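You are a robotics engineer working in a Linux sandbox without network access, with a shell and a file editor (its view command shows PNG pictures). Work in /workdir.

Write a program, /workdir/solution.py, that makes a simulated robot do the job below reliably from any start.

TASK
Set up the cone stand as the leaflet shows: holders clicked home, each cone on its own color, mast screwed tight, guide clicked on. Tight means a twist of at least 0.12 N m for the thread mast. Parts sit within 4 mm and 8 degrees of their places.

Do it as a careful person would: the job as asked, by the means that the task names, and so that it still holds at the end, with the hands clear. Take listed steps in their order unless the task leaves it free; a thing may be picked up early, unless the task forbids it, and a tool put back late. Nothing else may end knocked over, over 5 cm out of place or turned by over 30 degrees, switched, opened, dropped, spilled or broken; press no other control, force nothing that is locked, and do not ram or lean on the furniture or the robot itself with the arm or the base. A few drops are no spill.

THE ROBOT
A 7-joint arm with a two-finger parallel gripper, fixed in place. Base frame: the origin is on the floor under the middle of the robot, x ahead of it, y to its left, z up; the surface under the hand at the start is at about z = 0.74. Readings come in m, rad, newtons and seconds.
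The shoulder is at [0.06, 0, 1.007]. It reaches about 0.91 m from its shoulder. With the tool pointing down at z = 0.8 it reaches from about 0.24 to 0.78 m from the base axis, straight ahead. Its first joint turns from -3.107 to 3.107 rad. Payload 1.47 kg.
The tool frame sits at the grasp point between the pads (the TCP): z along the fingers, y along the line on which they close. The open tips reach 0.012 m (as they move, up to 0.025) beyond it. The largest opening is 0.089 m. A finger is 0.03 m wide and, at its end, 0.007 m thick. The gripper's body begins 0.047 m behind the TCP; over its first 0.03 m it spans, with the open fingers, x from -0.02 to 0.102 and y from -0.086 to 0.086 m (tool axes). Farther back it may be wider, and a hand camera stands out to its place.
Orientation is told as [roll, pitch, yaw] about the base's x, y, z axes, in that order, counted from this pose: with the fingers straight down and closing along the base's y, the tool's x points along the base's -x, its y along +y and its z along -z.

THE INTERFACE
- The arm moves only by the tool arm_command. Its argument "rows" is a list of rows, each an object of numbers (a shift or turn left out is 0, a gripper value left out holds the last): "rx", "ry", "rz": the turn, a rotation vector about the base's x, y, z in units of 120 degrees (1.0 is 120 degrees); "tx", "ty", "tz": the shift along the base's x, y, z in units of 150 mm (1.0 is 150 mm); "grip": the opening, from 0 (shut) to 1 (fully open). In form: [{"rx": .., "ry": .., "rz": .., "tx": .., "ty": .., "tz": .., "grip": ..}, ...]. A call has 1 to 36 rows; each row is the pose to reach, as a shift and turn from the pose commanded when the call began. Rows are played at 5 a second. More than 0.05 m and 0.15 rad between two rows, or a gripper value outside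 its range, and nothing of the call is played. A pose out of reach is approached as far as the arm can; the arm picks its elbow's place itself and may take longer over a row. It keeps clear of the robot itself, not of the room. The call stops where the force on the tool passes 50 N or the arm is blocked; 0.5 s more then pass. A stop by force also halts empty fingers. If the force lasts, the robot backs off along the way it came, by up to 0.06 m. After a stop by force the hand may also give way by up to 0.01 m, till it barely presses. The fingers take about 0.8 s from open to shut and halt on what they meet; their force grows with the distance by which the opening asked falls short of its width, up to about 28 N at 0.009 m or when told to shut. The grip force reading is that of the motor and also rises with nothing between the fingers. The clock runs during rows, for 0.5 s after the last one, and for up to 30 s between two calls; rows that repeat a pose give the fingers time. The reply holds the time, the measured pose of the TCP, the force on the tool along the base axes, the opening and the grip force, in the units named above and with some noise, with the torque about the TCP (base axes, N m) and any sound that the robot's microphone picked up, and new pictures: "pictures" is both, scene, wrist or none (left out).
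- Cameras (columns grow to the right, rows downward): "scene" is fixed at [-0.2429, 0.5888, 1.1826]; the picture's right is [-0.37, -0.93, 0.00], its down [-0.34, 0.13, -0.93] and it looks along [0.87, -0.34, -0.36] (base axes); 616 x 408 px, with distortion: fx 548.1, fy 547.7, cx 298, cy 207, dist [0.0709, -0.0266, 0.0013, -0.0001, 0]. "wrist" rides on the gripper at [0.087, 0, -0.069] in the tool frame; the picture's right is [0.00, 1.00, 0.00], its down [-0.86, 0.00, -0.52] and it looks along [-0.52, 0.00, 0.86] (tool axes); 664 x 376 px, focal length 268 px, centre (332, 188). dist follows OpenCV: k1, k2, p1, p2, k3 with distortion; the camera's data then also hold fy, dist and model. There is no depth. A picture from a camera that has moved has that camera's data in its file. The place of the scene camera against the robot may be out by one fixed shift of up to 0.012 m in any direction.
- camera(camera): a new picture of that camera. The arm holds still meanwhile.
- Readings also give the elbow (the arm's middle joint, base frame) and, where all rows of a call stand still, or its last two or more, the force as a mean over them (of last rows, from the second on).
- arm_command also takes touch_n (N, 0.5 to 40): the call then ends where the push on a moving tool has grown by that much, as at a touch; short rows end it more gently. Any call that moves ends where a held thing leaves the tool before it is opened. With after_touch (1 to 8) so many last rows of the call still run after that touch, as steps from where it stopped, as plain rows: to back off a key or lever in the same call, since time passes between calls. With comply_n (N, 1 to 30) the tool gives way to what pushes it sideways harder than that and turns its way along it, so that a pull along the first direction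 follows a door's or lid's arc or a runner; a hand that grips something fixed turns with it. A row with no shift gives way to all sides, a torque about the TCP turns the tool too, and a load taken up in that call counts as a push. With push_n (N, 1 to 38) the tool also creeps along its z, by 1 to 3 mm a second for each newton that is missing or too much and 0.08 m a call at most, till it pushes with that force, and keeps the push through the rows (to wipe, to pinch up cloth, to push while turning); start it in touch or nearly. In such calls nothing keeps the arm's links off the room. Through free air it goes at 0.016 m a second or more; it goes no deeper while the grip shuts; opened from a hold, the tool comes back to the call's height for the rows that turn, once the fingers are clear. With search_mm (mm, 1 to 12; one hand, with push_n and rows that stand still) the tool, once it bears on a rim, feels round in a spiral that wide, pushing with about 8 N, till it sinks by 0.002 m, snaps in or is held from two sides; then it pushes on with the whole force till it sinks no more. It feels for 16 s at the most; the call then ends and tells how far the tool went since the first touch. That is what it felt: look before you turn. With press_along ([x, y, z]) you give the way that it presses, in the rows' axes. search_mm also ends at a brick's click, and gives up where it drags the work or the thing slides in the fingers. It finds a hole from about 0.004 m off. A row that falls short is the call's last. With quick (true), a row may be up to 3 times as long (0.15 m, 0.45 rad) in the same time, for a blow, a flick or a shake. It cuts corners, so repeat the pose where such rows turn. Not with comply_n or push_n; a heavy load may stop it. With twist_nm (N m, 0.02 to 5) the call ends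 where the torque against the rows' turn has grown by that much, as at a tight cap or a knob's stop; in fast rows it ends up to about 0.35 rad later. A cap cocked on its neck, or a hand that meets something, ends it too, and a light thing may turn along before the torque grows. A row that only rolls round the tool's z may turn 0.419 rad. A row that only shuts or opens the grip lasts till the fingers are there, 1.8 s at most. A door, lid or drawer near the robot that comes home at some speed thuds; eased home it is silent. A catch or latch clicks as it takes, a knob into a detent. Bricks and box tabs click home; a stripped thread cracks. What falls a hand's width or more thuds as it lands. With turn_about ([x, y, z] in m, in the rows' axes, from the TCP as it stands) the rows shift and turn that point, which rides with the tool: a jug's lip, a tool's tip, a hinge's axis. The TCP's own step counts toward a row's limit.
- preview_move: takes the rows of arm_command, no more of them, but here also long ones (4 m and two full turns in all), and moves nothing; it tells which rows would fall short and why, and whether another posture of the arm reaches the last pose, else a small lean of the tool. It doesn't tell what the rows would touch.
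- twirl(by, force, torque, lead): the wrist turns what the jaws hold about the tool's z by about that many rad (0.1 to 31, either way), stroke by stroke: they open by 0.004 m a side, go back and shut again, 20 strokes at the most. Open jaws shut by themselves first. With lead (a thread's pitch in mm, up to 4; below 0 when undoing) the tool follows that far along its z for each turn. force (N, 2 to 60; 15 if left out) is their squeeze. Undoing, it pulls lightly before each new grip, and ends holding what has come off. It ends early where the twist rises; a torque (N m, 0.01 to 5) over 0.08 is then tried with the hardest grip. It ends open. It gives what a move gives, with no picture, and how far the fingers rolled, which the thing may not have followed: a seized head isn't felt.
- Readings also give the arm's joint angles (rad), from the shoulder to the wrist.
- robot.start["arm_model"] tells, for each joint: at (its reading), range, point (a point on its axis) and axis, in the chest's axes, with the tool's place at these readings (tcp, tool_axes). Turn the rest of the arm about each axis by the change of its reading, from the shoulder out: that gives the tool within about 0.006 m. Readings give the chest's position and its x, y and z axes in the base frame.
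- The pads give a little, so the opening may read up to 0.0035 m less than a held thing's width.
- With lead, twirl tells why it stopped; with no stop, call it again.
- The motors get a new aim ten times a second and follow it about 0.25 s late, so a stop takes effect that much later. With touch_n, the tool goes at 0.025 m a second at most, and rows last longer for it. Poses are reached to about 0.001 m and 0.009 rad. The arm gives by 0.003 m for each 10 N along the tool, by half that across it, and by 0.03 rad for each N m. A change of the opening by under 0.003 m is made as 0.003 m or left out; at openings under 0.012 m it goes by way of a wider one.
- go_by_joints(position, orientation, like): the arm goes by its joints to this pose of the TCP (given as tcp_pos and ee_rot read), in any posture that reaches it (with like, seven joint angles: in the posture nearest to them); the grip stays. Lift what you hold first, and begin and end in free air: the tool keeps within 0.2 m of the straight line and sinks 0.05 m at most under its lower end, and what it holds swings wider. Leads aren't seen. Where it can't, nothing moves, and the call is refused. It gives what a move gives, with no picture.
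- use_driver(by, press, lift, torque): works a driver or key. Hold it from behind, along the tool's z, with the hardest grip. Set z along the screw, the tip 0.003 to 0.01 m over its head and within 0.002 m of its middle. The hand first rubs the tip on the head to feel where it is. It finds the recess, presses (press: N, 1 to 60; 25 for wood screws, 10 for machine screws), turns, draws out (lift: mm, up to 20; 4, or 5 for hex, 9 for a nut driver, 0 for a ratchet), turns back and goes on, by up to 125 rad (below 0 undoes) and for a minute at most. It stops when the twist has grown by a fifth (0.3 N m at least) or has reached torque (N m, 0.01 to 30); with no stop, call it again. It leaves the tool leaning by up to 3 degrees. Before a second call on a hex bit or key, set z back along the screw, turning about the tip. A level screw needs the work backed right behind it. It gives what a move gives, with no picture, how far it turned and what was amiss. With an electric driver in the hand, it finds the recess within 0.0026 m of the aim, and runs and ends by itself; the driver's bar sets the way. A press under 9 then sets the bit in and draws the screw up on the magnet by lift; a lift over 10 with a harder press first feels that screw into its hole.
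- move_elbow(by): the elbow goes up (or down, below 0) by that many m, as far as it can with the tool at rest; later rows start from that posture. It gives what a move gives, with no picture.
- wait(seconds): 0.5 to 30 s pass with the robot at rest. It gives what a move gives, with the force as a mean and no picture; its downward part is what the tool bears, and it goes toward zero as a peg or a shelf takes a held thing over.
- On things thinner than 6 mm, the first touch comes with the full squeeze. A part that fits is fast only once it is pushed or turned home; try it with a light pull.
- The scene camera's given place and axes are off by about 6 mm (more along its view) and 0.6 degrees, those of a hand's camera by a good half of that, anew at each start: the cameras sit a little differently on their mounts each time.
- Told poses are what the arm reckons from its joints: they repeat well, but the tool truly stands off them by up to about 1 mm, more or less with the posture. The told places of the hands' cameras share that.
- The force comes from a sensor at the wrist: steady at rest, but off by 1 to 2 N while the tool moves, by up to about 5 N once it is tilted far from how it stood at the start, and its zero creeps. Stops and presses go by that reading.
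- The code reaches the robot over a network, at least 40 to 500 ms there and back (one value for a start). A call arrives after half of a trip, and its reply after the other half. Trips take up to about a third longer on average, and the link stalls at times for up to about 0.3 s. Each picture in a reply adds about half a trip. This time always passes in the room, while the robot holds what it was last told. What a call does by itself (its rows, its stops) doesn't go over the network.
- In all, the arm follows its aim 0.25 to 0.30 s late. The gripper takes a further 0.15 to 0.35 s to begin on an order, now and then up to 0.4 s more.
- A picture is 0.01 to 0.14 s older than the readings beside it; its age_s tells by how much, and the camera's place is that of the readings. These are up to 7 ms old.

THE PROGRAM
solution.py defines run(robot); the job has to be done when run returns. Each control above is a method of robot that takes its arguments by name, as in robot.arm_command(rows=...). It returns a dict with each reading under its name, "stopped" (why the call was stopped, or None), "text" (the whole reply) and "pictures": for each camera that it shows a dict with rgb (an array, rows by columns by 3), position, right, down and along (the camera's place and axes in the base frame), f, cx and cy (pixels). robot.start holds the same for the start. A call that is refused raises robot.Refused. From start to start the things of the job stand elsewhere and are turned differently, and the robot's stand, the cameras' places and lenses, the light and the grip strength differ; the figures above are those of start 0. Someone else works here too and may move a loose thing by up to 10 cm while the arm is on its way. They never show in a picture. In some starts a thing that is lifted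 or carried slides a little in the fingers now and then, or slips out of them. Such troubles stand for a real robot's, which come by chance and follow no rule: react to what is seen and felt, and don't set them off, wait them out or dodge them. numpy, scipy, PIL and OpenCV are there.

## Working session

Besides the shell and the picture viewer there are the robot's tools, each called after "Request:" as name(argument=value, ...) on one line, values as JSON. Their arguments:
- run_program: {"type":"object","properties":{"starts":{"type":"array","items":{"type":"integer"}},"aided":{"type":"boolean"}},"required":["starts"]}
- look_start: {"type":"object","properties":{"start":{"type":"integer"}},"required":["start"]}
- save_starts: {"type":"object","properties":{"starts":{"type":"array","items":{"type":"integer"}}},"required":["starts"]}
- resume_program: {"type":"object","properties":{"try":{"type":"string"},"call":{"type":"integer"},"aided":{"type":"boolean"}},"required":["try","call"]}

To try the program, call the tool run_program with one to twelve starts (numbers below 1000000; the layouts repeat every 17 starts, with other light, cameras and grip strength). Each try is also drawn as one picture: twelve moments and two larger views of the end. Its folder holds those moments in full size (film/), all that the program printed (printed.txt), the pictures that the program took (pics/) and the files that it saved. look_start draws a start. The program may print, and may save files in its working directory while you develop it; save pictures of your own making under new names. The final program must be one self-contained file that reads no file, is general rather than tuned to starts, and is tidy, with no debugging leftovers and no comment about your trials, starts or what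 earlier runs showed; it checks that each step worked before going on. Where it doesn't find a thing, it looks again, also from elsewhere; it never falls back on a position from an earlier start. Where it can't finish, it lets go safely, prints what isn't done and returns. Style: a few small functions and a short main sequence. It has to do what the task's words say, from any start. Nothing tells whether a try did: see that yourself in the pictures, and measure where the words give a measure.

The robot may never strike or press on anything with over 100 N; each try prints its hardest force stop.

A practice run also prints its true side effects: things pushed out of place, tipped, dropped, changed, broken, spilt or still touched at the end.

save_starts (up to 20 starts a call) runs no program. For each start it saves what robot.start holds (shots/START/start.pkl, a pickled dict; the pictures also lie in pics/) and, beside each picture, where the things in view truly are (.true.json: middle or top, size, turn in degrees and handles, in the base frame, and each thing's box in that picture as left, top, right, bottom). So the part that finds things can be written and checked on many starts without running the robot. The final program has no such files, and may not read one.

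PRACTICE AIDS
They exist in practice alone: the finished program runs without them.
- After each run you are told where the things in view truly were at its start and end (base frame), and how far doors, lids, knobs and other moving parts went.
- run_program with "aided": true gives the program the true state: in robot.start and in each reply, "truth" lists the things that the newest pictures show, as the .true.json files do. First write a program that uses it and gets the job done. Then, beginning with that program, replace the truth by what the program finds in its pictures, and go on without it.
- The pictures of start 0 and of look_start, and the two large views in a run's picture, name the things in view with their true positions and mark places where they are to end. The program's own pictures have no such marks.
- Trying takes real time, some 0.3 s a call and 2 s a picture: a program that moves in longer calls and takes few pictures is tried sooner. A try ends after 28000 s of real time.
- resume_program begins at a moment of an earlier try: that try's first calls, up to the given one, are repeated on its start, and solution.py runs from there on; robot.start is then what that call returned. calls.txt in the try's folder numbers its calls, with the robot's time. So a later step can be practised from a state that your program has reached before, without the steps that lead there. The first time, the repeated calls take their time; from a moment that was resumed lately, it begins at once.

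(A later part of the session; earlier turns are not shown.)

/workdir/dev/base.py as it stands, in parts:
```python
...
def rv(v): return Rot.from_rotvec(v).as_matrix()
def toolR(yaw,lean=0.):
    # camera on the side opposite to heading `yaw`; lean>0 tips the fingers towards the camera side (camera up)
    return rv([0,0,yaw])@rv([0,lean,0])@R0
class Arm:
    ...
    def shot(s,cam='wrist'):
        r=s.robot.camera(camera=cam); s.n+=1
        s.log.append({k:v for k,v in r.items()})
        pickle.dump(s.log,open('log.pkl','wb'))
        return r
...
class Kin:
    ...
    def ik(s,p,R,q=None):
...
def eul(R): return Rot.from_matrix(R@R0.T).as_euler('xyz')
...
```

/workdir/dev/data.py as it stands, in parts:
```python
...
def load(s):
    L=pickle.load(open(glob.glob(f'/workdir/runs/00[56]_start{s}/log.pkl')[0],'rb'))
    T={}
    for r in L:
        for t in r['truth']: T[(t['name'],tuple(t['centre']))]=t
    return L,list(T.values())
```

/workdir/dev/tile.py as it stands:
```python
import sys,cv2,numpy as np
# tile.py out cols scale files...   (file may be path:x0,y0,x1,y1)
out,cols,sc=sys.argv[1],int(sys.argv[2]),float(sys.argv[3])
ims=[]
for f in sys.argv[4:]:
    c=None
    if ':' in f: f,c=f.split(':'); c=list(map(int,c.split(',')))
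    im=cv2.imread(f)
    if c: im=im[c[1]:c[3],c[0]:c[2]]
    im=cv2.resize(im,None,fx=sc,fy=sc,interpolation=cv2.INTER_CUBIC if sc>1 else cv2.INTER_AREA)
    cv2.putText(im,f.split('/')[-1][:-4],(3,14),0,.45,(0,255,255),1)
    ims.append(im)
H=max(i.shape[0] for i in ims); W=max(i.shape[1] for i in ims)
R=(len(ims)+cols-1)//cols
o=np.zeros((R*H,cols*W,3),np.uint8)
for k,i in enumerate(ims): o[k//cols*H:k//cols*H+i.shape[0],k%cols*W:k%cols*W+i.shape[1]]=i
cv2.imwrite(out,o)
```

View /workdir/dev/t.png

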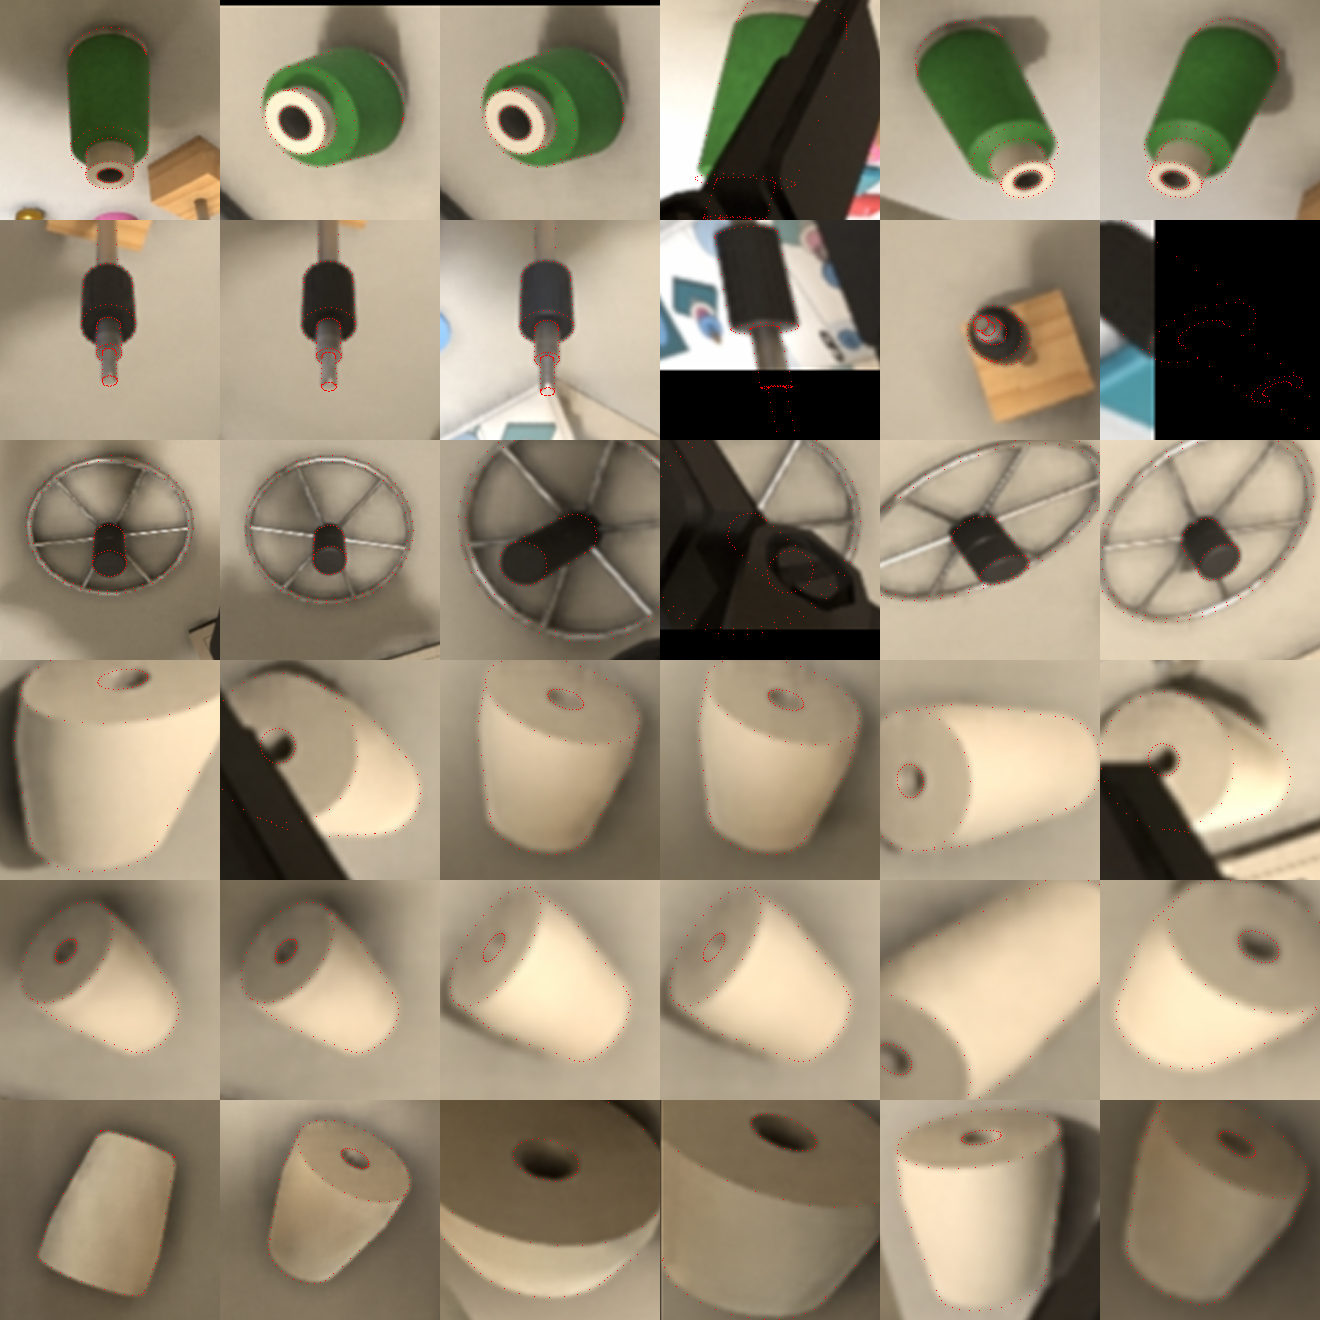

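```bash
cd /workdir; cat > dev/exp.py <<'E'
import sys; sys.path.insert(0,'/workdir/dev')
from base import *
import vis
UP=np.array([0,0,1.]); D=np.radians
def hand(yaw,lean=0): return toolR(yaw+np.pi,lean)
class A2(Arm):
    def __init__(s,robot,model=None):
        super().__init__(robot); s.k=Kin(model or pickle.load(open('/workdir/shots/1/start.pkl','rb')))
    def call(s,name,**k):
        r=super().call(name,**k)
        extra=[l for l in r['text'].split('\n') if l.split(':')[0] not in ('time','tcp_pos','ee_rot','ft_force','moment','grip_width','finger_force','joint angles','elbow','chest position','chest axes',"joints allow a turn about the tool's z of")]
        print(s.n,name,{a:b for a,b in k.items() if a not in('rows','position','orientation','like')},r['time'],r['tcp_pos'],'F',r['ft_force'],'M',r['moment'],'w',r['grip_width'],r['finger_force'],extra)
        return r
    def move(s,p,R=None,grip=None,step=.04,turn=.13,**k):
        R=s.R if R is None else R
        rows=s.rows(p,R,grip,step,turn)
        while len(rows)>35:
            s.call('arm_command',rows=rows[:30]); rows=s.rows(p,R,grip,step,turn)
        s.call('arm_command',rows=rows+rows[-1:],**k)
        if np.linalg.norm(s.p-p)>.002: print('   short',np.round((s.p-p)*1000,1))
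    def grip(s,w,**k): s.call('arm_command',rows=[dict(grip=float(np.clip(w/.089,0,1)))]*2,**k)
    def goj(s,p,R):
        p=np.array(p,float); q,e=s.k.ik(p,R); print('   ik',q.round(2),round(e,4))
        s.call('go_by_joints',position=p.tolist(),orientation=eul(R).tolist(),like=q.tolist())
    def truth(s,name,near=None):
        r=s.robot.camera(camera='scene'); s.n+=1; T=[t for t in r['truth'] if name in t['name']]
        if near is not None: T.sort(key=lambda t:np.linalg.norm(np.array(t['centre'][:2])-near[:2]))
        print('   TRUTH',[(t['centre'],t['yaw'],t['tilt']) for t in T[:1]])
        return T[0] if T else None
OFF=np.array([-.0004,-.0008,0])
B=np.array([.5296,.2323,.7565])
PINS=[B+rv([0,0,D(-45)])@[a*.052,b*.052,0] for a,b in((1,1),(-1,1),(-1,-1),(1,-1))]
E
cat > solution.py <<'E'
import sys; sys.path.insert(0,'/workdir/dev')
from exp import *
def run(robot):
    sys.stdout=open('dbg.txt','w',buffering=1)
    a=A2(robot)
    c=np.array([.57,.478,.755])+OFF; yaw=D(107); ax=np.array([np.cos(yaw)*np.cos(D(10)),np.sin(yaw)*np.cos(D(10)),-np.sin(D(10))])
    o=c-.02*ax; s=np.cross(np.cross(ax,-UP),ax); s/=np.linalg.norm(s)
    R=hand(yaw,D(-20)); p=o+.002*ax+.006*s+.015*R[:,0]-.023*R[:,2]
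    a.goj(p+[0,0,.17],R); a.grip(.055); a.move(p+[0,0,.04],R,pictures='wrist'); a.move(p,R,touch_n=5,pictures='wrist'); a.grip(0,pictures='both')
    Rel=a.R.T@np.c_[o-a.p,ax,s]; print(Rel)
    a.move(p+[0,0,.17],R,pictures='wrist'); a.truth('holder',a.p)
    R=hand(D(-20),D(60)); rim=Rel[:,0]+.0165*Rel[:,2]
    spot=np.array([.67,-.03,.74]); spot=np.array([.50,.47,.74]); R=hand(D(120),D(60))
    p=spot-R@rim
    a.move(p+[0,0,.17],R,pictures='both'); a.truth('holder',a.p)
    a.move(p+[0,0,.01],R); a.move(p-[0,0,.003],R,touch_n=3,pictures='both'); a.truth('holder',a.p)
    a.grip(.05,pictures='both'); t=a.truth('holder',a.p)
    a.move(a.p+[0,0,.15],R); R=hand(D(150)); c=np.array(t['centre'])+OFF
    a.move(c+[0,0,.12],R,pictures='wrist'); a.move(np.r_[c[:2],.767],R); a.grip(0,pictures='wrist')
    a.move(c+[0,0,.15],R); pin=PINS[1]
    a.move(pin+[0,0,.14],R); a.move(pin+[0.001,0.001,.027+.034+.005],R,pictures='both')
    a.call('arm_command',rows=[{}]*3,push_n=35,search_mm=5,pictures='both'); a.truth('holder',a.p)
    a.call('arm_command',rows=[dict(tz=.002/.15),dict(tz=.004/.15),dict(tz=.006/.15),dict(tz=.008/.15),dict(tz=.010/.15)],touch_n=6)
    a.grip(.05); a.move(a.p+[0,0,.1],pictures='both'); a.truth('holder',pin); a.truth('base')
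E
```

```text
(no output)
```

Request:
run_program(starts=[1], aided=true)

```text
start 1: the program crashed; ended at 0 s after 1 calls; force stops 0; side effects: none; picture: runs/007_start1/film.png
truly, at the start (base frame, m): cone stand base middle [0.53, 0.233, 0.765], turned -45.0 degrees; yellow serger cone middle [0.368, 0.183, 0.787], turned -171.0 degrees; green serger cone middle [0.626, 0.041, 0.787], turned 143.0 degrees; red serger cone middle [0.419, 0.379, 0.787], turned -50.0 degrees; blue serger cone middle [0.349, 0.322, 0.787], turned -151.0 degrees; thread mast middle [0.77, 0.054, 0.835], turned -160.0 degrees; thread guide middle [0.751, 0.209, 0.754], turned -142.0 degrees; cone holder middle [0.653, 0.335, 0.755], turned 39.0 degrees; cone holder middle [0.57, 0.478, 0.755], turned 107.0 degrees; cone holder middle [0.41, 0.529, 0.755], turned -168.0 degrees; cone holder middle [0.44, 0.112, 0.755], turned -63.0 degrees; leaflet middle [0.772, 0.492, 0.873], turned -49.0 degrees
truly, at the end (base frame, m): cone stand base middle [0.53, 0.233, 0.765], turned -45.0 degrees; yellow serger cone middle [0.368, 0.183, 0.787], turned -171.0 degrees; green serger cone middle [0.626, 0.041, 0.787], turned 143.0 degrees; red serger cone middle [0.419, 0.379, 0.787], turned -50.0 degrees; blue serger cone middle [0.349, 0.322, 0.787], turned -151.0 degrees; thread mast middle [0.77, 0.054, 0.835], turned -160.0 degrees; thread guide middle [0.751, 0.209, 0.754], turned -142.0 degrees; cone holder middle [0.653, 0.335, 0.755], turned 39.0 degrees; cone holder middle [0.57, 0.478, 0.755], turned 107.0 degrees; cone holder middle [0.41, 0.529, 0.755], turned -168.0 degrees; cone holder middle [0.44, 0.112, 0.755], turned -63.0 degrees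; leaflet middle [0.772, 0.492, 0.873], turned -49.0 degrees
Traceback (most recent call last):
  File "solution.py", line 9, in run
    a.goj(p+[0,0,.17],R); a.grip(.055); a.move(p+[0,0,.04],R,pictures='wrist'); a.move(p,R,touch_n=5,pictures='wrist'); a.grip(0,pictures='both')
    ~~~~~^^^^^^^^^^^^^^^
  File "/workdir/dev/exp.py", line 24, in goj
    s.call('go_by_joints',position=p.tolist(),orientation=eul(R).tolist(),like=q.tolist())
    ~~~~~~^^^^^^^^^^^^^^^^^^^^^^^^^^^^^^^^^^^^^^^^^^^^^^^^^^^^^^^^^^^^^^^^^^^^^^^^^^^^^^^^
  File "/workdir/dev/exp.py", line 10, in call
    r=super().call(name,**k)
  File "/workdir/dev/base.py", line 16, in call
    s.r=getattr(s.robot,name)(**k); s.n+=1
        ~~~~~~~~~~~~~~~~~~~~~^^^^^
Refused: it found no way there; nothing moved
```

```bash
cd /workdir; R=$(ls -d runs/* | tail -1); cat $R/dbg.txt; ls $R/pics/*.png | xargs -n1 basename | tr '\n' ' '
```

```text
   ik [ 0.98  0.99 -0.32  0.7  -0.03  1.62 -1.1 ] 0.0387
000_scene.png 000_wrist.png 
```

```bash
cd /workdir; python3 - <<'E'
import sys; sys.path.insert(0,'dev')
from exp import *
k=Kin(pickle.load(open('shots/1/start.pkl','rb')))
for z in (.77,.83,.89,.94,1.0,1.05):
    out=[]
    for lean in (-20,-10,0,10,20,30,40,60):
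        r=.55
        while r<1:
            q,e=k.ik(np.array([.06+r+.005,0,z]),hand(0,D(lean)))
            if e>.001 or q[3]<.6: break
            r+=.005
        out.append('%d:%.3f'%(lean,r))
    print(z,out)
E
sed -i 's/c=np.array(\[.57,.478,.755\])+OFF; yaw=D(107)/c=np.array([.44,.112,.755])+OFF; yaw=D(-63)/; s/spot=np.array(\[.50,.47,.74\]); R=hand(D(120),D(60))/spot=np.array([.52,.05,.74]); R=hand(D(20),D(60))/; s/R=hand(D(150))/R=hand(D(-45))/' solution.py
```

```text
0.77 ['-20:0.630', '-10:0.675', '0:0.720', '10:0.760', '20:0.800', '30:0.830', '40:0.855', '60:0.870']
0.83 ['-20:0.625', '-10:0.670', '0:0.715', '10:0.760', '20:0.800', '30:0.830', '40:0.860', '60:0.885']
0.89 ['-20:0.615', '-10:0.660', '0:0.705', '10:0.750', '20:0.795', '30:0.830', '40:0.860', '60:0.890']
0.94 ['-20:0.600', '-10:0.645', '0:0.695', '10:0.740', '20:0.785', '30:0.825', '40:0.855', '60:0.895']
1.0 ['-20:0.580', '-10:0.625', '0:0.675', '10:0.720', '20:0.770', '30:0.810', '40:0.845', '60:0.895']
1.05 ['-20:0.555', '-10:0.600', '0:0.650', '10:0.700', '20:0.750', '30:0.795', '40:0.835', '60:0.885']
```

Request:
run_program(starts=[1], aided=true)

```text
start 1: the program ran to its end; ended at 51 s after 28 calls; force stops 0; side effects: none; picture: runs/008_start1/film.png
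truly, at the start (base frame, m): cone stand base middle [0.53, 0.233, 0.765], turned -45.0 degrees; yellow serger cone middle [0.368, 0.183, 0.787], turned -171.0 degrees; green serger cone middle [0.626, 0.041, 0.787], turned 143.0 degrees; red serger cone middle [0.419, 0.379, 0.787], turned -50.0 degrees; blue serger cone middle [0.349, 0.322, 0.787], turned -151.0 degrees; thread mast middle [0.77, 0.054, 0.835], turned -160.0 degrees; thread guide middle [0.751, 0.209, 0.754], turned -142.0 degrees; cone holder middle [0.653, 0.335, 0.755], turned 39.0 degrees; cone holder middle [0.57, 0.478, 0.755], turned 107.0 degrees; cone holder middle [0.41, 0.529, 0.755], turned -168.0 degrees; cone holder middle [0.44, 0.112, 0.755], turned -63.0 degrees; leaflet middle [0.772, 0.492, 0.873], turned -49.0 degrees
truly, at the end (base frame, m): cone stand base middle [0.531, 0.233, 0.765], turned -45.0 degrees; yellow serger cone middle [0.368, 0.183, 0.787], turned -171.0 degrees; green serger cone middle [0.626, 0.041, 0.787], turned 143.0 degrees; red serger cone middle [0.419, 0.379, 0.787], turned -50.0 degrees; blue serger cone middle [0.349, 0.322, 0.787], turned -151.0 degrees; thread mast middle [0.77, 0.054, 0.835], turned -160.0 degrees; thread guide middle [0.751, 0.209, 0.754], turned -142.0 degrees; cone holder middle [0.653, 0.335, 0.755], turned 39.0 degrees; cone holder middle [0.57, 0.478, 0.755], turned 107.0 degrees; cone holder middle [0.41, 0.529, 0.755], turned -168.0 degrees; cone holder middle [0.531, 0.307, 0.777], turned -158.0 degrees; leaflet middle [0.772, 0.492, 0.873], turned -49.0 degrees; mast block middle [0.77, 0.054, 0.76], turned -70.0 degrees
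```

```bash
cd /workdir; R=$(ls -d runs/* | tail -1); cat $R/dbg.txt; ls $R/pics/*.png | xargs -n1 basename | tr '\n' ' '
```

```text
   ik [ 0.1  -0.12  0.01  2.26  0.36  1.15  1.03] 0.0
1 go_by_joints {} 4.8 [0.4409, 0.108, 0.9385] F [0.0, 0.2, 0.3] M [-0.05, -0.02, 0.01] w 0.0888 0.1 []
2 arm_command {} 6.8 [0.441, 0.1082, 0.9387] F [0.2, 0.0, 0.4] M [-0.02, 0.01, 0.02] w 0.0548 0.0 ['mean force: [0.2, 0.07, 0.38]']
3 arm_command {'pictures': 'wrist'} 8.5 [0.4406, 0.1088, 0.8082] F [0.6, 0.1, 0.7] M [-0.05, 0.05, 0.03] w 0.0548 0.1 []
4 arm_command {'touch_n': 5, 'pictures': 'wrist'} 11.1 [0.4416, 0.1083, 0.769] F [0.6, 0.5, 0.3] M [-0.09, 0.05, 0.04] w 0.0548 0.2 []
5 arm_command {'pictures': 'both'} 12.9 [0.4416, 0.1082, 0.7691] F [0.4, 0.3, 0.4] M [-0.06, 0.05, 0.03] w 0.0328 28.0 ['mean force: [0.43, 0.19, 0.44]']
[[-1.83285451e-02  9.85672868e-01  1.68657421e-01]
 [ 4.67414892e-04 -2.00430381e-03  3.53412839e-04]
 [ 1.78544748e-02 -1.68656394e-01  9.85674667e-01]]
6 arm_command {'pictures': 'wrist'} 15.0 [0.4412, 0.1082, 0.9392] F [0.5, 0.0, 0.2] M [-0.02, 0.04, 0.03] w 0.0328 28.5 []
   TRUTH [([0.439, 0.112, 0.925], -65.0, 100)]
8 arm_command {'pictures': 'both'} 19.2 [0.4993, 0.0435, 0.9405] F [-0.3, -0.2, -0.3] M [0.04, -0.06, 0.03] w 0.0328 27.5 []
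   TRUTH [([0.512, 0.049, 0.935], -159.0, 20)]
10 arm_command {} 21.5 [0.4993, 0.0426, 0.7802] F [-0.4, -0.3, -0.6] M [0.06, -0.1, 0.04] w 0.0328 27.8 []
11 arm_command {'touch_n': 3, 'pictures': 'both'} 22.9 [0.4996, 0.0428, 0.7704] F [-0.9, -0.4, 0.2] M [0.02, -0.09, -0.01] w 0.0328 28.2 ["stopped in row 2: the force on the tool changed by as much as was asked; the commanded pose now lies on the row's line, as far along as the tool got"]
   short [ 0.2 -0.2  2.9]
   TRUTH [([0.512, 0.048, 0.764], -160.0, 20)]
13 arm_command {'pictures': 'both'} 24.9 [0.4996, 0.0428, 0.7704] F [-0.7, 0.0, -0.2] M [0.02, -0.09, -0.01] w 0.0496 0.1 ['mean force: [-0.73, 0.04, -0.25]']
   TRUTH [([0.502, 0.046, 0.76], -164.0, 0)]
15 arm_command {} 27.1 [0.4993, 0.0426, 0.9206] F [-0.3, -0.1, -0.7] M [0.05, -0.12, 0.01] w 0.0496 0.1 []
16 arm_command {'pictures': 'wrist'} 30.4 [0.5019, 0.0449, 0.8806] F [0.0, 0.4, 0.2] M [-0.06, 0.01, 0.0] w 0.0496 0.0 []
17 arm_command {} 32.0 [0.5017, 0.0459, 0.7663] F [0.2, 0.1, 0.4] M [-0.02, 0.03, 0.0] w 0.0496 0.0 []
18 arm_command {'pictures': 'wrist'} 33.7 [0.5014, 0.046, 0.7658] F [0.1, 0.2, 0.5] M [-0.03, 0.0, 0.0] w 0.0315 27.8 ['mean force: [0.08, 0.1, 0.48]']
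19 arm_command {} 35.5 [0.5013, 0.0454, 0.911] F [0.1, 0.0, -0.2] M [0.01, 0.01, -0.01] w 0.0315 27.7 []
20 arm_command {} 38.0 [0.53, 0.3055, 0.8961] F [0.2, -0.2, 0.0] M [0.02, 0.03, 0.0] w 0.0315 27.9 []
21 arm_command {'pictures': 'both'} 39.3 [0.5301, 0.3064, 0.8223] F [0.1, -0.1, 0.0] M [0.01, 0.01, 0.01] w 0.0315 27.5 []
22 arm_command {'push_n': 35, 'search_mm': 5, 'pictures': 'both'} 44.7 [0.5298, 0.3067, 0.7817] F [-0.3, 0.5, 0.8] M [0.01, 0.02, 0.0] w 0.0304 28.3 ['mean force: [-1.52, -1.26, 9.08]', 'the tool went since the first touch: [-0.0002, -0.0002, -0.0215]', 'heard: snap', 'stopped in row 3: it sank and bears again, or is held from two sides; the commanded pose is now the measured one']
   TRUTH [([0.53, 0.307, 0.777], -158.0, 0)]
24 arm_command {'touch_n': 6} 46.5 [0.5303, 0.3067, 0.7817] F [0.0, 0.4, -1.4] M [-0.05, 0.04, 0.0] w 0.0304 27.9 ["stopped in row 4: the force on the tool changed by as much as was asked; the commanded pose now lies on the row's line, as far along as the tool got"]
25 arm_command {} 48.2 [0.5303, 0.3068, 0.7816] F [0.2, 0.2, 0.3] M [-0.03, 0.03, 0.0] w 0.0496 0.1 ['mean force: [0.21, 0.21, -0.02]']
26 arm_command {'pictures': 'both'} 49.8 [0.5305, 0.3068, 0.8817] F [0.2, 0.0, 0.1] M [-0.01, 0.03, -0.01] w 0.0496 0.0 []
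   TRUTH [([0.531, 0.307, 0.777], -158.0, 0)]
   TRUTH [([0.531, 0.233, 0.765], -45.0, 0)]
000_scene.png 000_wrist.png 004_wrist.png 005_wrist.png 006_scene.png 006_wrist.png 007_wrist.png 008_scene.png 009_scene.png 009_wrist.png 010_scene.png 012_scene.png 012_wrist.png 013_scene.png 014_scene.png 014_wrist.png 015_scene.png 017_wrist.png 020_wrist.png 024_scene.png 024_wrist.png 025_scene.png 025_wrist.png 026_scene.png 029_scene.png 029_wrist.png 030_scene.png 031_scene.png 
```

```bash
cd /workdir; P=runs/008_start1/pics; python3 dev/tile.py dev/t.png 3 .66 $P/004_wrist.png $P/006_wrist.png $P/012_scene.png $P/012_wrist.png $P/014_wrist.png $P/020_wrist.png $P/024_wrist.png $P/025_wrist.png $P/029_wrist.png
```

```text
(no output)
```

View /workdir/dev/t.png

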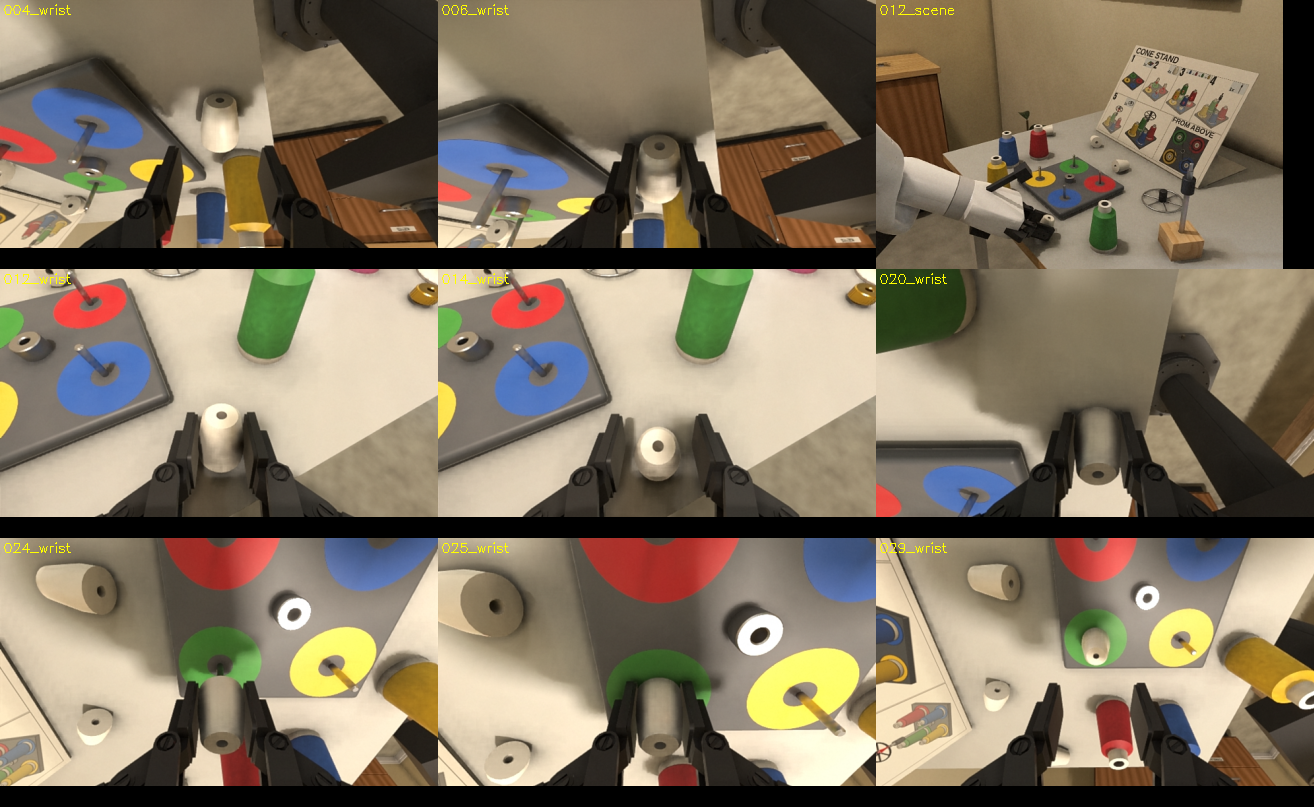

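```bash
cd /workdir; tail -3 runs/008_start1/calls.txt; cat > solution.py <<'E'
import sys; sys.path.insert(0,'/workdir/dev')
from exp import *
def run(robot):
    sys.stdout=open('dbg.txt','w',buffering=1)
    a=A2(robot)
    c=np.array([.626,.041,.74])+OFF; R=hand(D(0)); pin=PINS[1]
    a.move(a.p+[0,0,.1],grip=.8); a.move(c+[0,0,.22],R); a.move(c+[0,0,.13],R,pictures='wrist'); a.move(c+[0,0,.07],R); a.grip(0,pictures='wrist')
    a.move(c+[0,0,.22],R,pictures='wrist'); a.truth('green'); a.move(pin+[0,0,.2],R); a.move(pin+[.002,0,.07+.045],R,pictures='wrist')
    a.move(pin+[.002,0,.067],R,touch_n=5,pictures='wrist'); a.truth('green'); a.grip(.065); a.move(pin+[0,0,.22],R,pictures='wrist'); a.truth('green')
    c=np.array([.77,.054,.746])+OFF; R=hand(D(4),D(20))
    g=np.array([0,0,.14])-.004*R[:,2]
    a.move(c+g+[-.05,0,.12],R,grip=.5); a.move(c+g-.06*R[:,2],R,pictures='wrist'); a.move(c+g,R,touch_n=4,pictures='wrist'); a.grip(0,pictures='wrist'); a.truth('mast')
    a.move(c+g+[0,0,.05],R,touch_n=5,pictures='both'); a.truth('thread mast'); a.move(c+g+[0,0,.1],R)
    R2=hand(D(25),D(20)); g=R2@R.T@g; R=R2
    a.move(B+g+[0,0,.1],R); a.move(B+g+[0,0,.02],R,pictures='both'); a.truth('thread mast')
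    a.call('arm_command',rows=[{}]*3,push_n=10,search_mm=5,press_along=[0,0,-1],pictures='both'); a.truth('thread mast')
    a.grip(.028,pictures='wrist'); a.truth('thread mast'); a.grip(.045); a.move(a.p+[0,0,.07],pictures='both'); t=a.truth('thread mast')
    R=hand(D(25)); a.move(a.p,R,pictures='wrist'); a.move(B+[0,0,.145],R,touch_n=4); a.grip(0,pictures='wrist'); a.truth('thread mast')
    for i in range(3):
        a.call('twirl',by=25,force=15,torque=.2,lead=1.25); a.truth('thread mast')
    a.grip(.045); a.move(a.p+[0,0,.07],pictures='both'); a.truth('base')
E
```

```text
26 49.8 s arm_command
27 50.1 s camera
28 50.4 s camera
```

Request:
resume_program(try="runs/008_start1", call=26, aided=true)

```text
start 1: the program ran to its end; ended at 139 s after 45 calls; force stops 0; side effects: none; picture: runs/009_start1/film.png
truly, at the start (base frame, m): cone stand base middle [0.53, 0.233, 0.765], turned -45.0 degrees; yellow serger cone middle [0.368, 0.183, 0.787], turned -171.0 degrees; green serger cone middle [0.626, 0.041, 0.787], turned 143.0 degrees; red serger cone middle [0.419, 0.379, 0.787], turned -50.0 degrees; blue serger cone middle [0.349, 0.322, 0.787], turned -151.0 degrees; thread mast middle [0.77, 0.054, 0.835], turned -160.0 degrees; thread guide middle [0.751, 0.209, 0.754], turned -142.0 degrees; cone holder middle [0.653, 0.335, 0.755], turned 39.0 degrees; cone holder middle [0.57, 0.478, 0.755], turned 107.0 degrees; cone holder middle [0.41, 0.529, 0.755], turned -168.0 degrees; cone holder middle [0.44, 0.112, 0.755], turned -63.0 degrees; leaflet middle [0.772, 0.492, 0.873], turned -49.0 degrees
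truly, at the end (base frame, m): cone stand base middle [0.531, 0.233, 0.765], turned -45.0 degrees; yellow serger cone middle [0.368, 0.183, 0.787], turned -171.0 degrees; green serger cone middle [0.532, 0.307, 0.804], turned 150.0 degrees; red serger cone middle [0.419, 0.379, 0.787], turned -50.0 degrees; blue serger cone middle [0.349, 0.322, 0.787], turned -151.0 degrees; thread mast middle [0.662, 0.304, 0.749], turned 69.0 degrees; thread guide middle [0.751, 0.209, 0.754], turned -142.0 degrees; cone holder middle [0.65, 0.344, 0.754], turned 108.0 degrees; cone holder middle [0.57, 0.478, 0.755], turned 107.0 degrees; cone holder middle [0.41, 0.529, 0.755], turned -168.0 degrees; mast block middle [0.769, 0.054, 0.76], turned -70.0 degrees; leaflet middle [0.772, 0.492, 0.873], turned -49.0 degrees
```

```bash
cd /workdir; R=$(ls -d runs/* | tail -1); cat $R/dbg.txt | sed 's/; the commanded pose.*//'; ls $R/pics/*wrist.png | xargs -n1 basename | tr '\n' ' '
```

```text
1 arm_command {} 51.5 [0.5299, 0.3069, 0.9821] F [0.2, 0.2, 0.1] M [-0.03, 0.02, -0.01] w 0.0708 0.0 []
2 arm_command {} 54.1 [0.6262, 0.0403, 0.9593] F [0.0, -0.3, -0.1] M [0.05, 0.0, -0.01] w 0.0708 0.1 []
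3 arm_command {'pictures': 'wrist'} 55.6 [0.6254, 0.0407, 0.8703] F [0.2, 0.0, 0.4] M [0.0, 0.02, 0.0] w 0.0708 0.2 []
4 arm_command {} 57.1 [0.6258, 0.0401, 0.8096] F [0.3, 0.3, 0.5] M [-0.04, 0.03, -0.01] w 0.0708 0.2 []
5 arm_command {'pictures': 'wrist'} 59.3 [0.6258, 0.0401, 0.8098] F [0.2, 0.4, 0.4] M [-0.08, 0.02, 0.0] w 0.0468 28.5 ['mean force: [0.23, 0.38, 0.47]']
6 arm_command {'pictures': 'wrist'} 61.9 [0.6254, 0.0401, 0.9589] F [0.3, 0.3, -0.1] M [-0.06, 0.04, -0.01] w 0.0468 28.0 []
   TRUTH [([0.626, 0.041, 0.936], 144.0, 1)]
8 arm_command {} 65.6 [0.5297, 0.305, 0.9578] F [0.2, -0.3, -0.5] M [0.05, 0.02, 0.0] w 0.0468 27.9 []
9 arm_command {'pictures': 'wrist'} 67.1 [0.5319, 0.3059, 0.8709] F [-0.1, -0.2, -0.6] M [0.03, -0.01, 0.01] w 0.0456 25.1 []
10 arm_command {'touch_n': 5, 'pictures': 'wrist'} 70.0 [0.5322, 0.3061, 0.8284] F [-0.3, -0.2, 0.7] M [-0.03, -0.02, 0.0] w 0.0456 24.0 ["stopped in row 3: the force on the tool changed by as much as was asked
   short [0.6 0.3 4.9]
   TRUTH [([0.532, 0.307, 0.804], 149.0, 0)]
12 arm_command {} 72.1 [0.5322, 0.3062, 0.8284] F [-0.1, 0.1, 0.3] M [-0.03, -0.01, 0.01] w 0.0649 0.1 ['mean force: [-0.2, 0.03, 0.26]']
13 arm_command {'pictures': 'wrist'} 73.8 [0.5295, 0.3058, 0.9769] F [0.0, 0.1, 0.0] M [-0.02, 0.0, 0.0] w 0.0649 0.1 []
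   TRUTH [([0.532, 0.307, 0.804], 150.0, 0)]
15 arm_command {} 77.5 [0.7172, 0.0541, 1.0088] F [-0.5, 0.0, -0.3] M [0.01, -0.09, 0.01] w 0.0447 0.0 []
16 arm_command {'pictures': 'wrist'} 78.9 [0.7486, 0.0511, 0.9462] F [0.0, -0.4, 0.1] M [0.06, 0.0, 0.02] w 0.0447 0.0 []
17 arm_command {'touch_n': 4, 'pictures': 'wrist'} 82.3 [0.7679, 0.0532, 0.8902] F [0.0, -0.2, -0.1] M [0.03, -0.01, 0.03] w 0.0447 0.1 []
18 arm_command {'pictures': 'wrist'} 84.1 [0.7679, 0.0529, 0.8902] F [-0.2, 0.0, 1.4] M [0.07, -0.04, 0.02] w 0.0212 28.4 ['mean force: [-0.16, -0.15, 0.5]']
   TRUTH [([0.77, 0.054, 0.836], -160.0, 0)]
20 arm_command {'touch_n': 5, 'pictures': 'both'} 88.2 [0.7684, 0.0524, 0.9386] F [-0.4, -0.2, -0.9] M [0.02, -0.07, 0.01] w 0.0212 28.0 []
   TRUTH [([0.77, 0.053, 0.884], -160.0, 0)]
22 arm_command {} 89.9 [0.7685, 0.0534, 0.9905] F [0.0, 0.1, -0.9] M [0.0, -0.02, 0.0] w 0.0212 28.3 []
23 arm_command {} 93.2 [0.529, 0.2311, 1.0011] F [0.3, -0.3, -0.7] M [0.05, 0.04, 0.03] w 0.0212 27.6 []
24 arm_command {'pictures': 'both'} 94.7 [0.5275, 0.232, 0.9198] F [0.2, 0.0, -0.8] M [0.0, 0.02, 0.01] w 0.0212 27.9 []
   TRUTH [([0.529, 0.233, 0.864], -139.0, 0)]
26 arm_command {'push_n': 10, 'search_mm': 5, 'press_along': [0, 0, -1], 'pictures': 'both'} 112.7 [0.5248, 0.2296, 0.9153] F [2.2, -2.3, 6.7] M [-0.27, -0.22, 0.03] w 0.0212 27.7 ['mean force: [0.4, -0.04, 7.05]', 'the tool went since the first touch: [-0.0045, -0.0029, -0.0008]']
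   TRUTH [([0.527, 0.231, 0.861], -139.0, 1)]
28 arm_command {'pictures': 'wrist'} 115.1 [0.5248, 0.2294, 0.9153] F [0.3, -0.4, -0.1] M [0.08, 0.02, 0.04] w 0.0283 0.1 ['mean force: [0.29, -0.47, -0.14]']
   TRUTH [([0.644, 0.271, 0.771], -57.0, 99)]
30 arm_command {} 117.2 [0.5248, 0.2294, 0.9153] F [0.3, -0.5, -0.2] M [0.08, 0.02, 0.04] w 0.0451 0.0 ['mean force: [0.32, -0.5, -0.16]']
31 arm_command {'pictures': 'both'} 118.5 [0.5201, 0.2304, 0.9807] F [0.2, -0.7, 0.0] M [0.1, 0.02, 0.04] w 0.0456 0.1 []
   short [-4.7  1.  -4.6]
   TRUTH [([0.662, 0.304, 0.749], 69.0, 87)]
33 arm_command {'pictures': 'wrist'} 120.7 [0.521, 0.2306, 0.9806] F [0.6, -0.1, -0.3] M [0.02, 0.08, 0.01] w 0.0456 0.1 []
34 arm_command {'touch_n': 4} 125.6 [0.529, 0.233, 0.9014] F [0.5, -0.2, 0.2] M [0.01, 0.07, 0.0] w 0.0456 0.1 []
35 arm_command {'pictures': 'wrist'} 127.3 [0.5289, 0.2327, 0.9022] F [0.5, -0.3, 0.1] M [0.03, 0.07, 0.0] w 0.0 21.1 ['mean force: [0.45, -0.18, 0.13]']
   TRUTH [([0.662, 0.304, 0.749], 69.0, 87)]
37 twirl {'by': 25, 'force': 15, 'torque': 0.2, 'lead': 1.25} 129.9 [0.5289, 0.2327, 0.9022] F [0.4, -0.2, 0.1] M [0.02, 0.05, 0.0] w 0.0 20.6 ['mean force: [0.45, -0.16, 0.07]', 'fingers rolled: 0.0', 'strokes: 0', 'stopped: the jaws are shut, and hold nothing']
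   TRUTH [([0.662, 0.304, 0.749], 69.0, 87)]
39 twirl {'by': 25, 'force': 15, 'torque': 0.2, 'lead': 1.25} 132.4 [0.5289, 0.2327, 0.9022] F [0.4, -0.2, 0.1] M [0.02, 0.05, 0.0] w 0.0 21.4 ['mean force: [0.44, -0.18, 0.07]', 'fingers rolled: 0.0', 'strokes: 0', 'stopped: the jaws are shut, and hold nothing']
   TRUTH [([0.662, 0.304, 0.749], 69.0, 87)]
41 twirl {'by': 25, 'force': 15, 'torque': 0.2, 'lead': 1.25} 134.9 [0.5289, 0.2327, 0.9022] F [0.5, -0.1, 0.1] M [0.01, 0.06, -0.01] w 0.0 21.2 ['mean force: [0.44, -0.19, 0.09]', 'fingers rolled: 0.0', 'strokes: 0', 'stopped: the jaws are shut, and hold nothing']
   TRUTH [([0.662, 0.304, 0.749], 69.0, 87)]
43 arm_command {} 136.8 [0.5289, 0.2327, 0.9022] F [0.4, -0.1, 0.2] M [0.01, 0.06, 0.0] w 0.0451 0.0 ['mean force: [0.44, -0.19, 0.1]']
44 arm_command {'pictures': 'both'} 138.2 [0.5294, 0.2322, 0.9724] F [0.2, -0.1, 0.0] M [0.01, 0.03, 0.0] w 0.0451 0.0 []
   TRUTH [([0.531, 0.233, 0.765], -45.0, 0)]
034_wrist.png 037_wrist.png 040_wrist.png 041_wrist.png 045_wrist.png 046_wrist.png 050_wrist.png 053_wrist.png 054_wrist.png 056_wrist.png 058_wrist.png 062_wrist.png 064_wrist.png 066_wrist.png 069_wrist.png 071_wrist.png 074_wrist.png 083_wrist.png 
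```

```bash
cd /workdir; P=runs/009_start1/pics; python3 dev/tile.py dev/t.png 3 1.3 $(for n in 034 037 045 046 053 056 058 062 064; do echo $P/${n}_wrist.png:165,80,500,376; done)
```

```text
(no output)
```

View /workdir/dev/t.png

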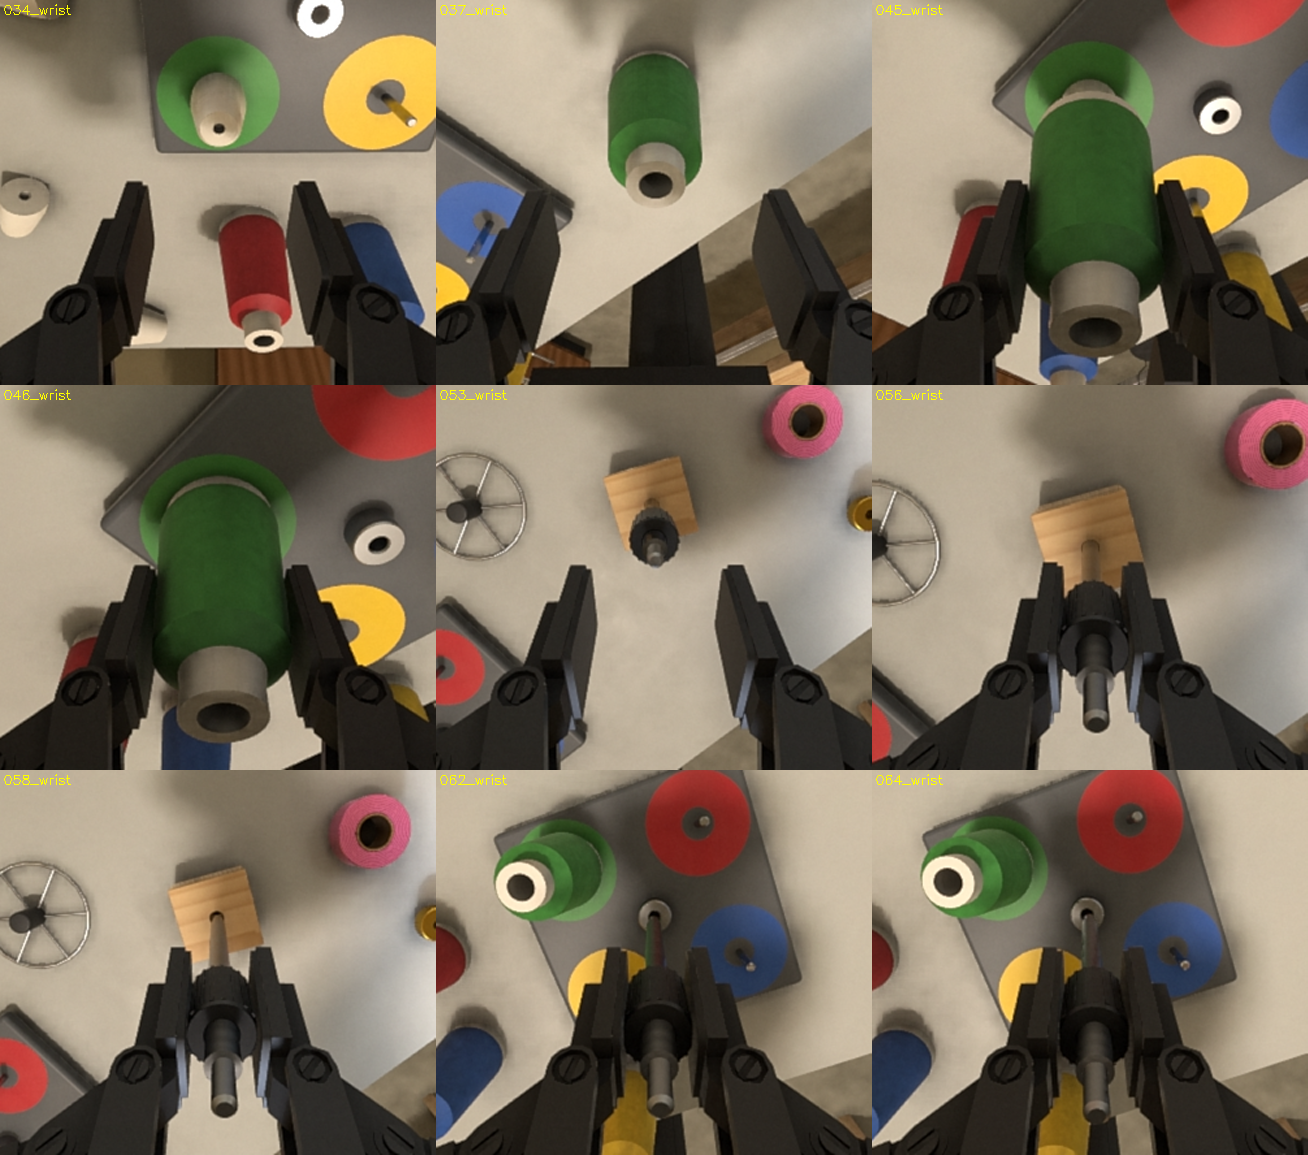

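```bash
cd /workdir; sed -n '48,53p;$p' runs/009_start1/calls.txt; cat > solution.py <<'E'
import sys; sys.path.insert(0,'/workdir/dev')
from exp import *
def run(robot):
    sys.stdout=open('dbg.txt','w',buffering=1)
    a=A2(robot)
    if robot.start['time']>130:
        a.move([.6,.26,.9],hand(D(25),D(20)),grip=.9); a.shot(); a.move([.64,.29,.83],hand(D(25),D(20))); a.shot(); a.move([.70,.33,.83],hand(D(25),D(20))); a.shot()
        return
    a.move(a.p+[.002,.0003,0]); a.truth('thread mast')
    a.move(a.p-[0,0,.02],touch_n=4,pictures='wrist'); a.truth('thread mast')
    a.call('arm_command',rows=[{}]*3,push_n=8,press_along=[0,0,-1],pictures='both'); a.truth('thread mast')
    a.grip(.028,pictures='wrist'); a.truth('thread mast'); a.grip(.045); a.move(a.p+[0,0,.07],pictures='both'); t=a.truth('thread mast')
    R=hand(D(25)); a.move(a.p,R,pictures='wrist'); a.move(B+[0.001,0,.15],R,touch_n=4); a.grip(0,pictures='wrist'); a.truth('thread mast')
    for i in range(3):
        a.call('twirl',by=25,force=15,torque=.2,lead=1.25); a.truth('thread mast')
    a.grip(.045); a.move(a.p+[0,0,.07],pictures='both'); a.truth('base')
E
```

```text
48 89.9 s arm_command
49 93.2 s arm_command
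50 94.7 s arm_command
51 95.1 s camera
52 112.7 s arm_command
53 113.1 s camera
71 138.5 s camera
```

Request:
resume_program(try="runs/009_start1", call=70, aided=true)

```text
start 1: the program ran to its end; ended at 252 s after 6 calls; force stops 0; side effects: none; picture: runs/010_start1/film.png
truly, at the start (base frame, m): cone stand base middle [0.53, 0.233, 0.765], turned -45.0 degrees; yellow serger cone middle [0.368, 0.183, 0.787], turned -171.0 degrees; green serger cone middle [0.626, 0.041, 0.787], turned 143.0 degrees; red serger cone middle [0.419, 0.379, 0.787], turned -50.0 degrees; blue serger cone middle [0.349, 0.322, 0.787], turned -151.0 degrees; thread mast middle [0.77, 0.054, 0.835], turned -160.0 degrees; thread guide middle [0.751, 0.209, 0.754], turned -142.0 degrees; cone holder middle [0.653, 0.335, 0.755], turned 39.0 degrees; cone holder middle [0.57, 0.478, 0.755], turned 107.0 degrees; cone holder middle [0.41, 0.529, 0.755], turned -168.0 degrees; cone holder middle [0.44, 0.112, 0.755], turned -63.0 degrees; leaflet middle [0.772, 0.492, 0.873], turned -49.0 degrees
truly, at the end (base frame, m): cone stand base middle [0.531, 0.234, 0.765], turned -45.0 degrees; yellow serger cone middle [0.368, 0.183, 0.787], turned -171.0 degrees; green serger cone middle [0.532, 0.307, 0.804], turned 144.0 degrees; red serger cone middle [0.419, 0.379, 0.787], turned -50.0 degrees; blue serger cone middle [0.349, 0.322, 0.787], turned -151.0 degrees; thread mast middle [0.531, 0.234, 0.847], turned -135.0 degrees; thread guide middle [0.751, 0.209, 0.754], turned -142.0 degrees; cone holder middle [0.653, 0.335, 0.755], turned 39.0 degrees; cone holder middle [0.57, 0.478, 0.755], turned 107.0 degrees; cone holder middle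 [0.41, 0.529, 0.755], turned -168.0 degrees; leaflet middle [0.772, 0.492, 0.873], turned -49.0 degrees; mast block middle [0.77, 0.054, 0.76], turned -70.0 degrees
```

Request:
resume_program(try="runs/009_start1", call=50, aided=true)

```text
start 1: the program ran to its end; ended at 235 s after 24 calls; force stops 0; side effects: none; picture: runs/011_start1/film.png
truly, at the start (base frame, m): cone stand base middle [0.53, 0.233, 0.765], turned -45.0 degrees; yellow serger cone middle [0.368, 0.183, 0.787], turned -171.0 degrees; green serger cone middle [0.626, 0.041, 0.787], turned 143.0 degrees; red serger cone middle [0.419, 0.379, 0.787], turned -50.0 degrees; blue serger cone middle [0.349, 0.322, 0.787], turned -151.0 degrees; thread mast middle [0.77, 0.054, 0.835], turned -160.0 degrees; thread guide middle [0.751, 0.209, 0.754], turned -142.0 degrees; cone holder middle [0.653, 0.335, 0.755], turned 39.0 degrees; cone holder middle [0.57, 0.478, 0.755], turned 107.0 degrees; cone holder middle [0.41, 0.529, 0.755], turned -168.0 degrees; cone holder middle [0.44, 0.112, 0.755], turned -63.0 degrees; leaflet middle [0.772, 0.492, 0.873], turned -49.0 degrees
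truly, at the end (base frame, m): cone stand base middle [0.531, 0.233, 0.765], turned -45.0 degrees; yellow serger cone middle [0.368, 0.183, 0.787], turned -171.0 degrees; green serger cone middle [0.532, 0.307, 0.804], turned 144.0 degrees; red serger cone middle [0.419, 0.379, 0.787], turned -50.0 degrees; blue serger cone middle [0.349, 0.322, 0.787], turned -151.0 degrees; thread mast middle [0.531, 0.233, 0.847], turned -135.0 degrees; thread guide middle [0.751, 0.209, 0.754], turned -142.0 degrees; cone holder middle [0.653, 0.335, 0.755], turned 39.0 degrees; cone holder middle [0.57, 0.478, 0.755], turned 107.0 degrees; cone holder middle [0.41, 0.529, 0.755], turned -168.0 degrees; cone holder middle [0.531, 0.307, 0.777], turned -158.0 degrees; mast block middle [0.77, 0.054, 0.76], turned -70.0 degrees; leaflet middle [0.772, 0.492, 0.873], turned -49.0 degrees
```

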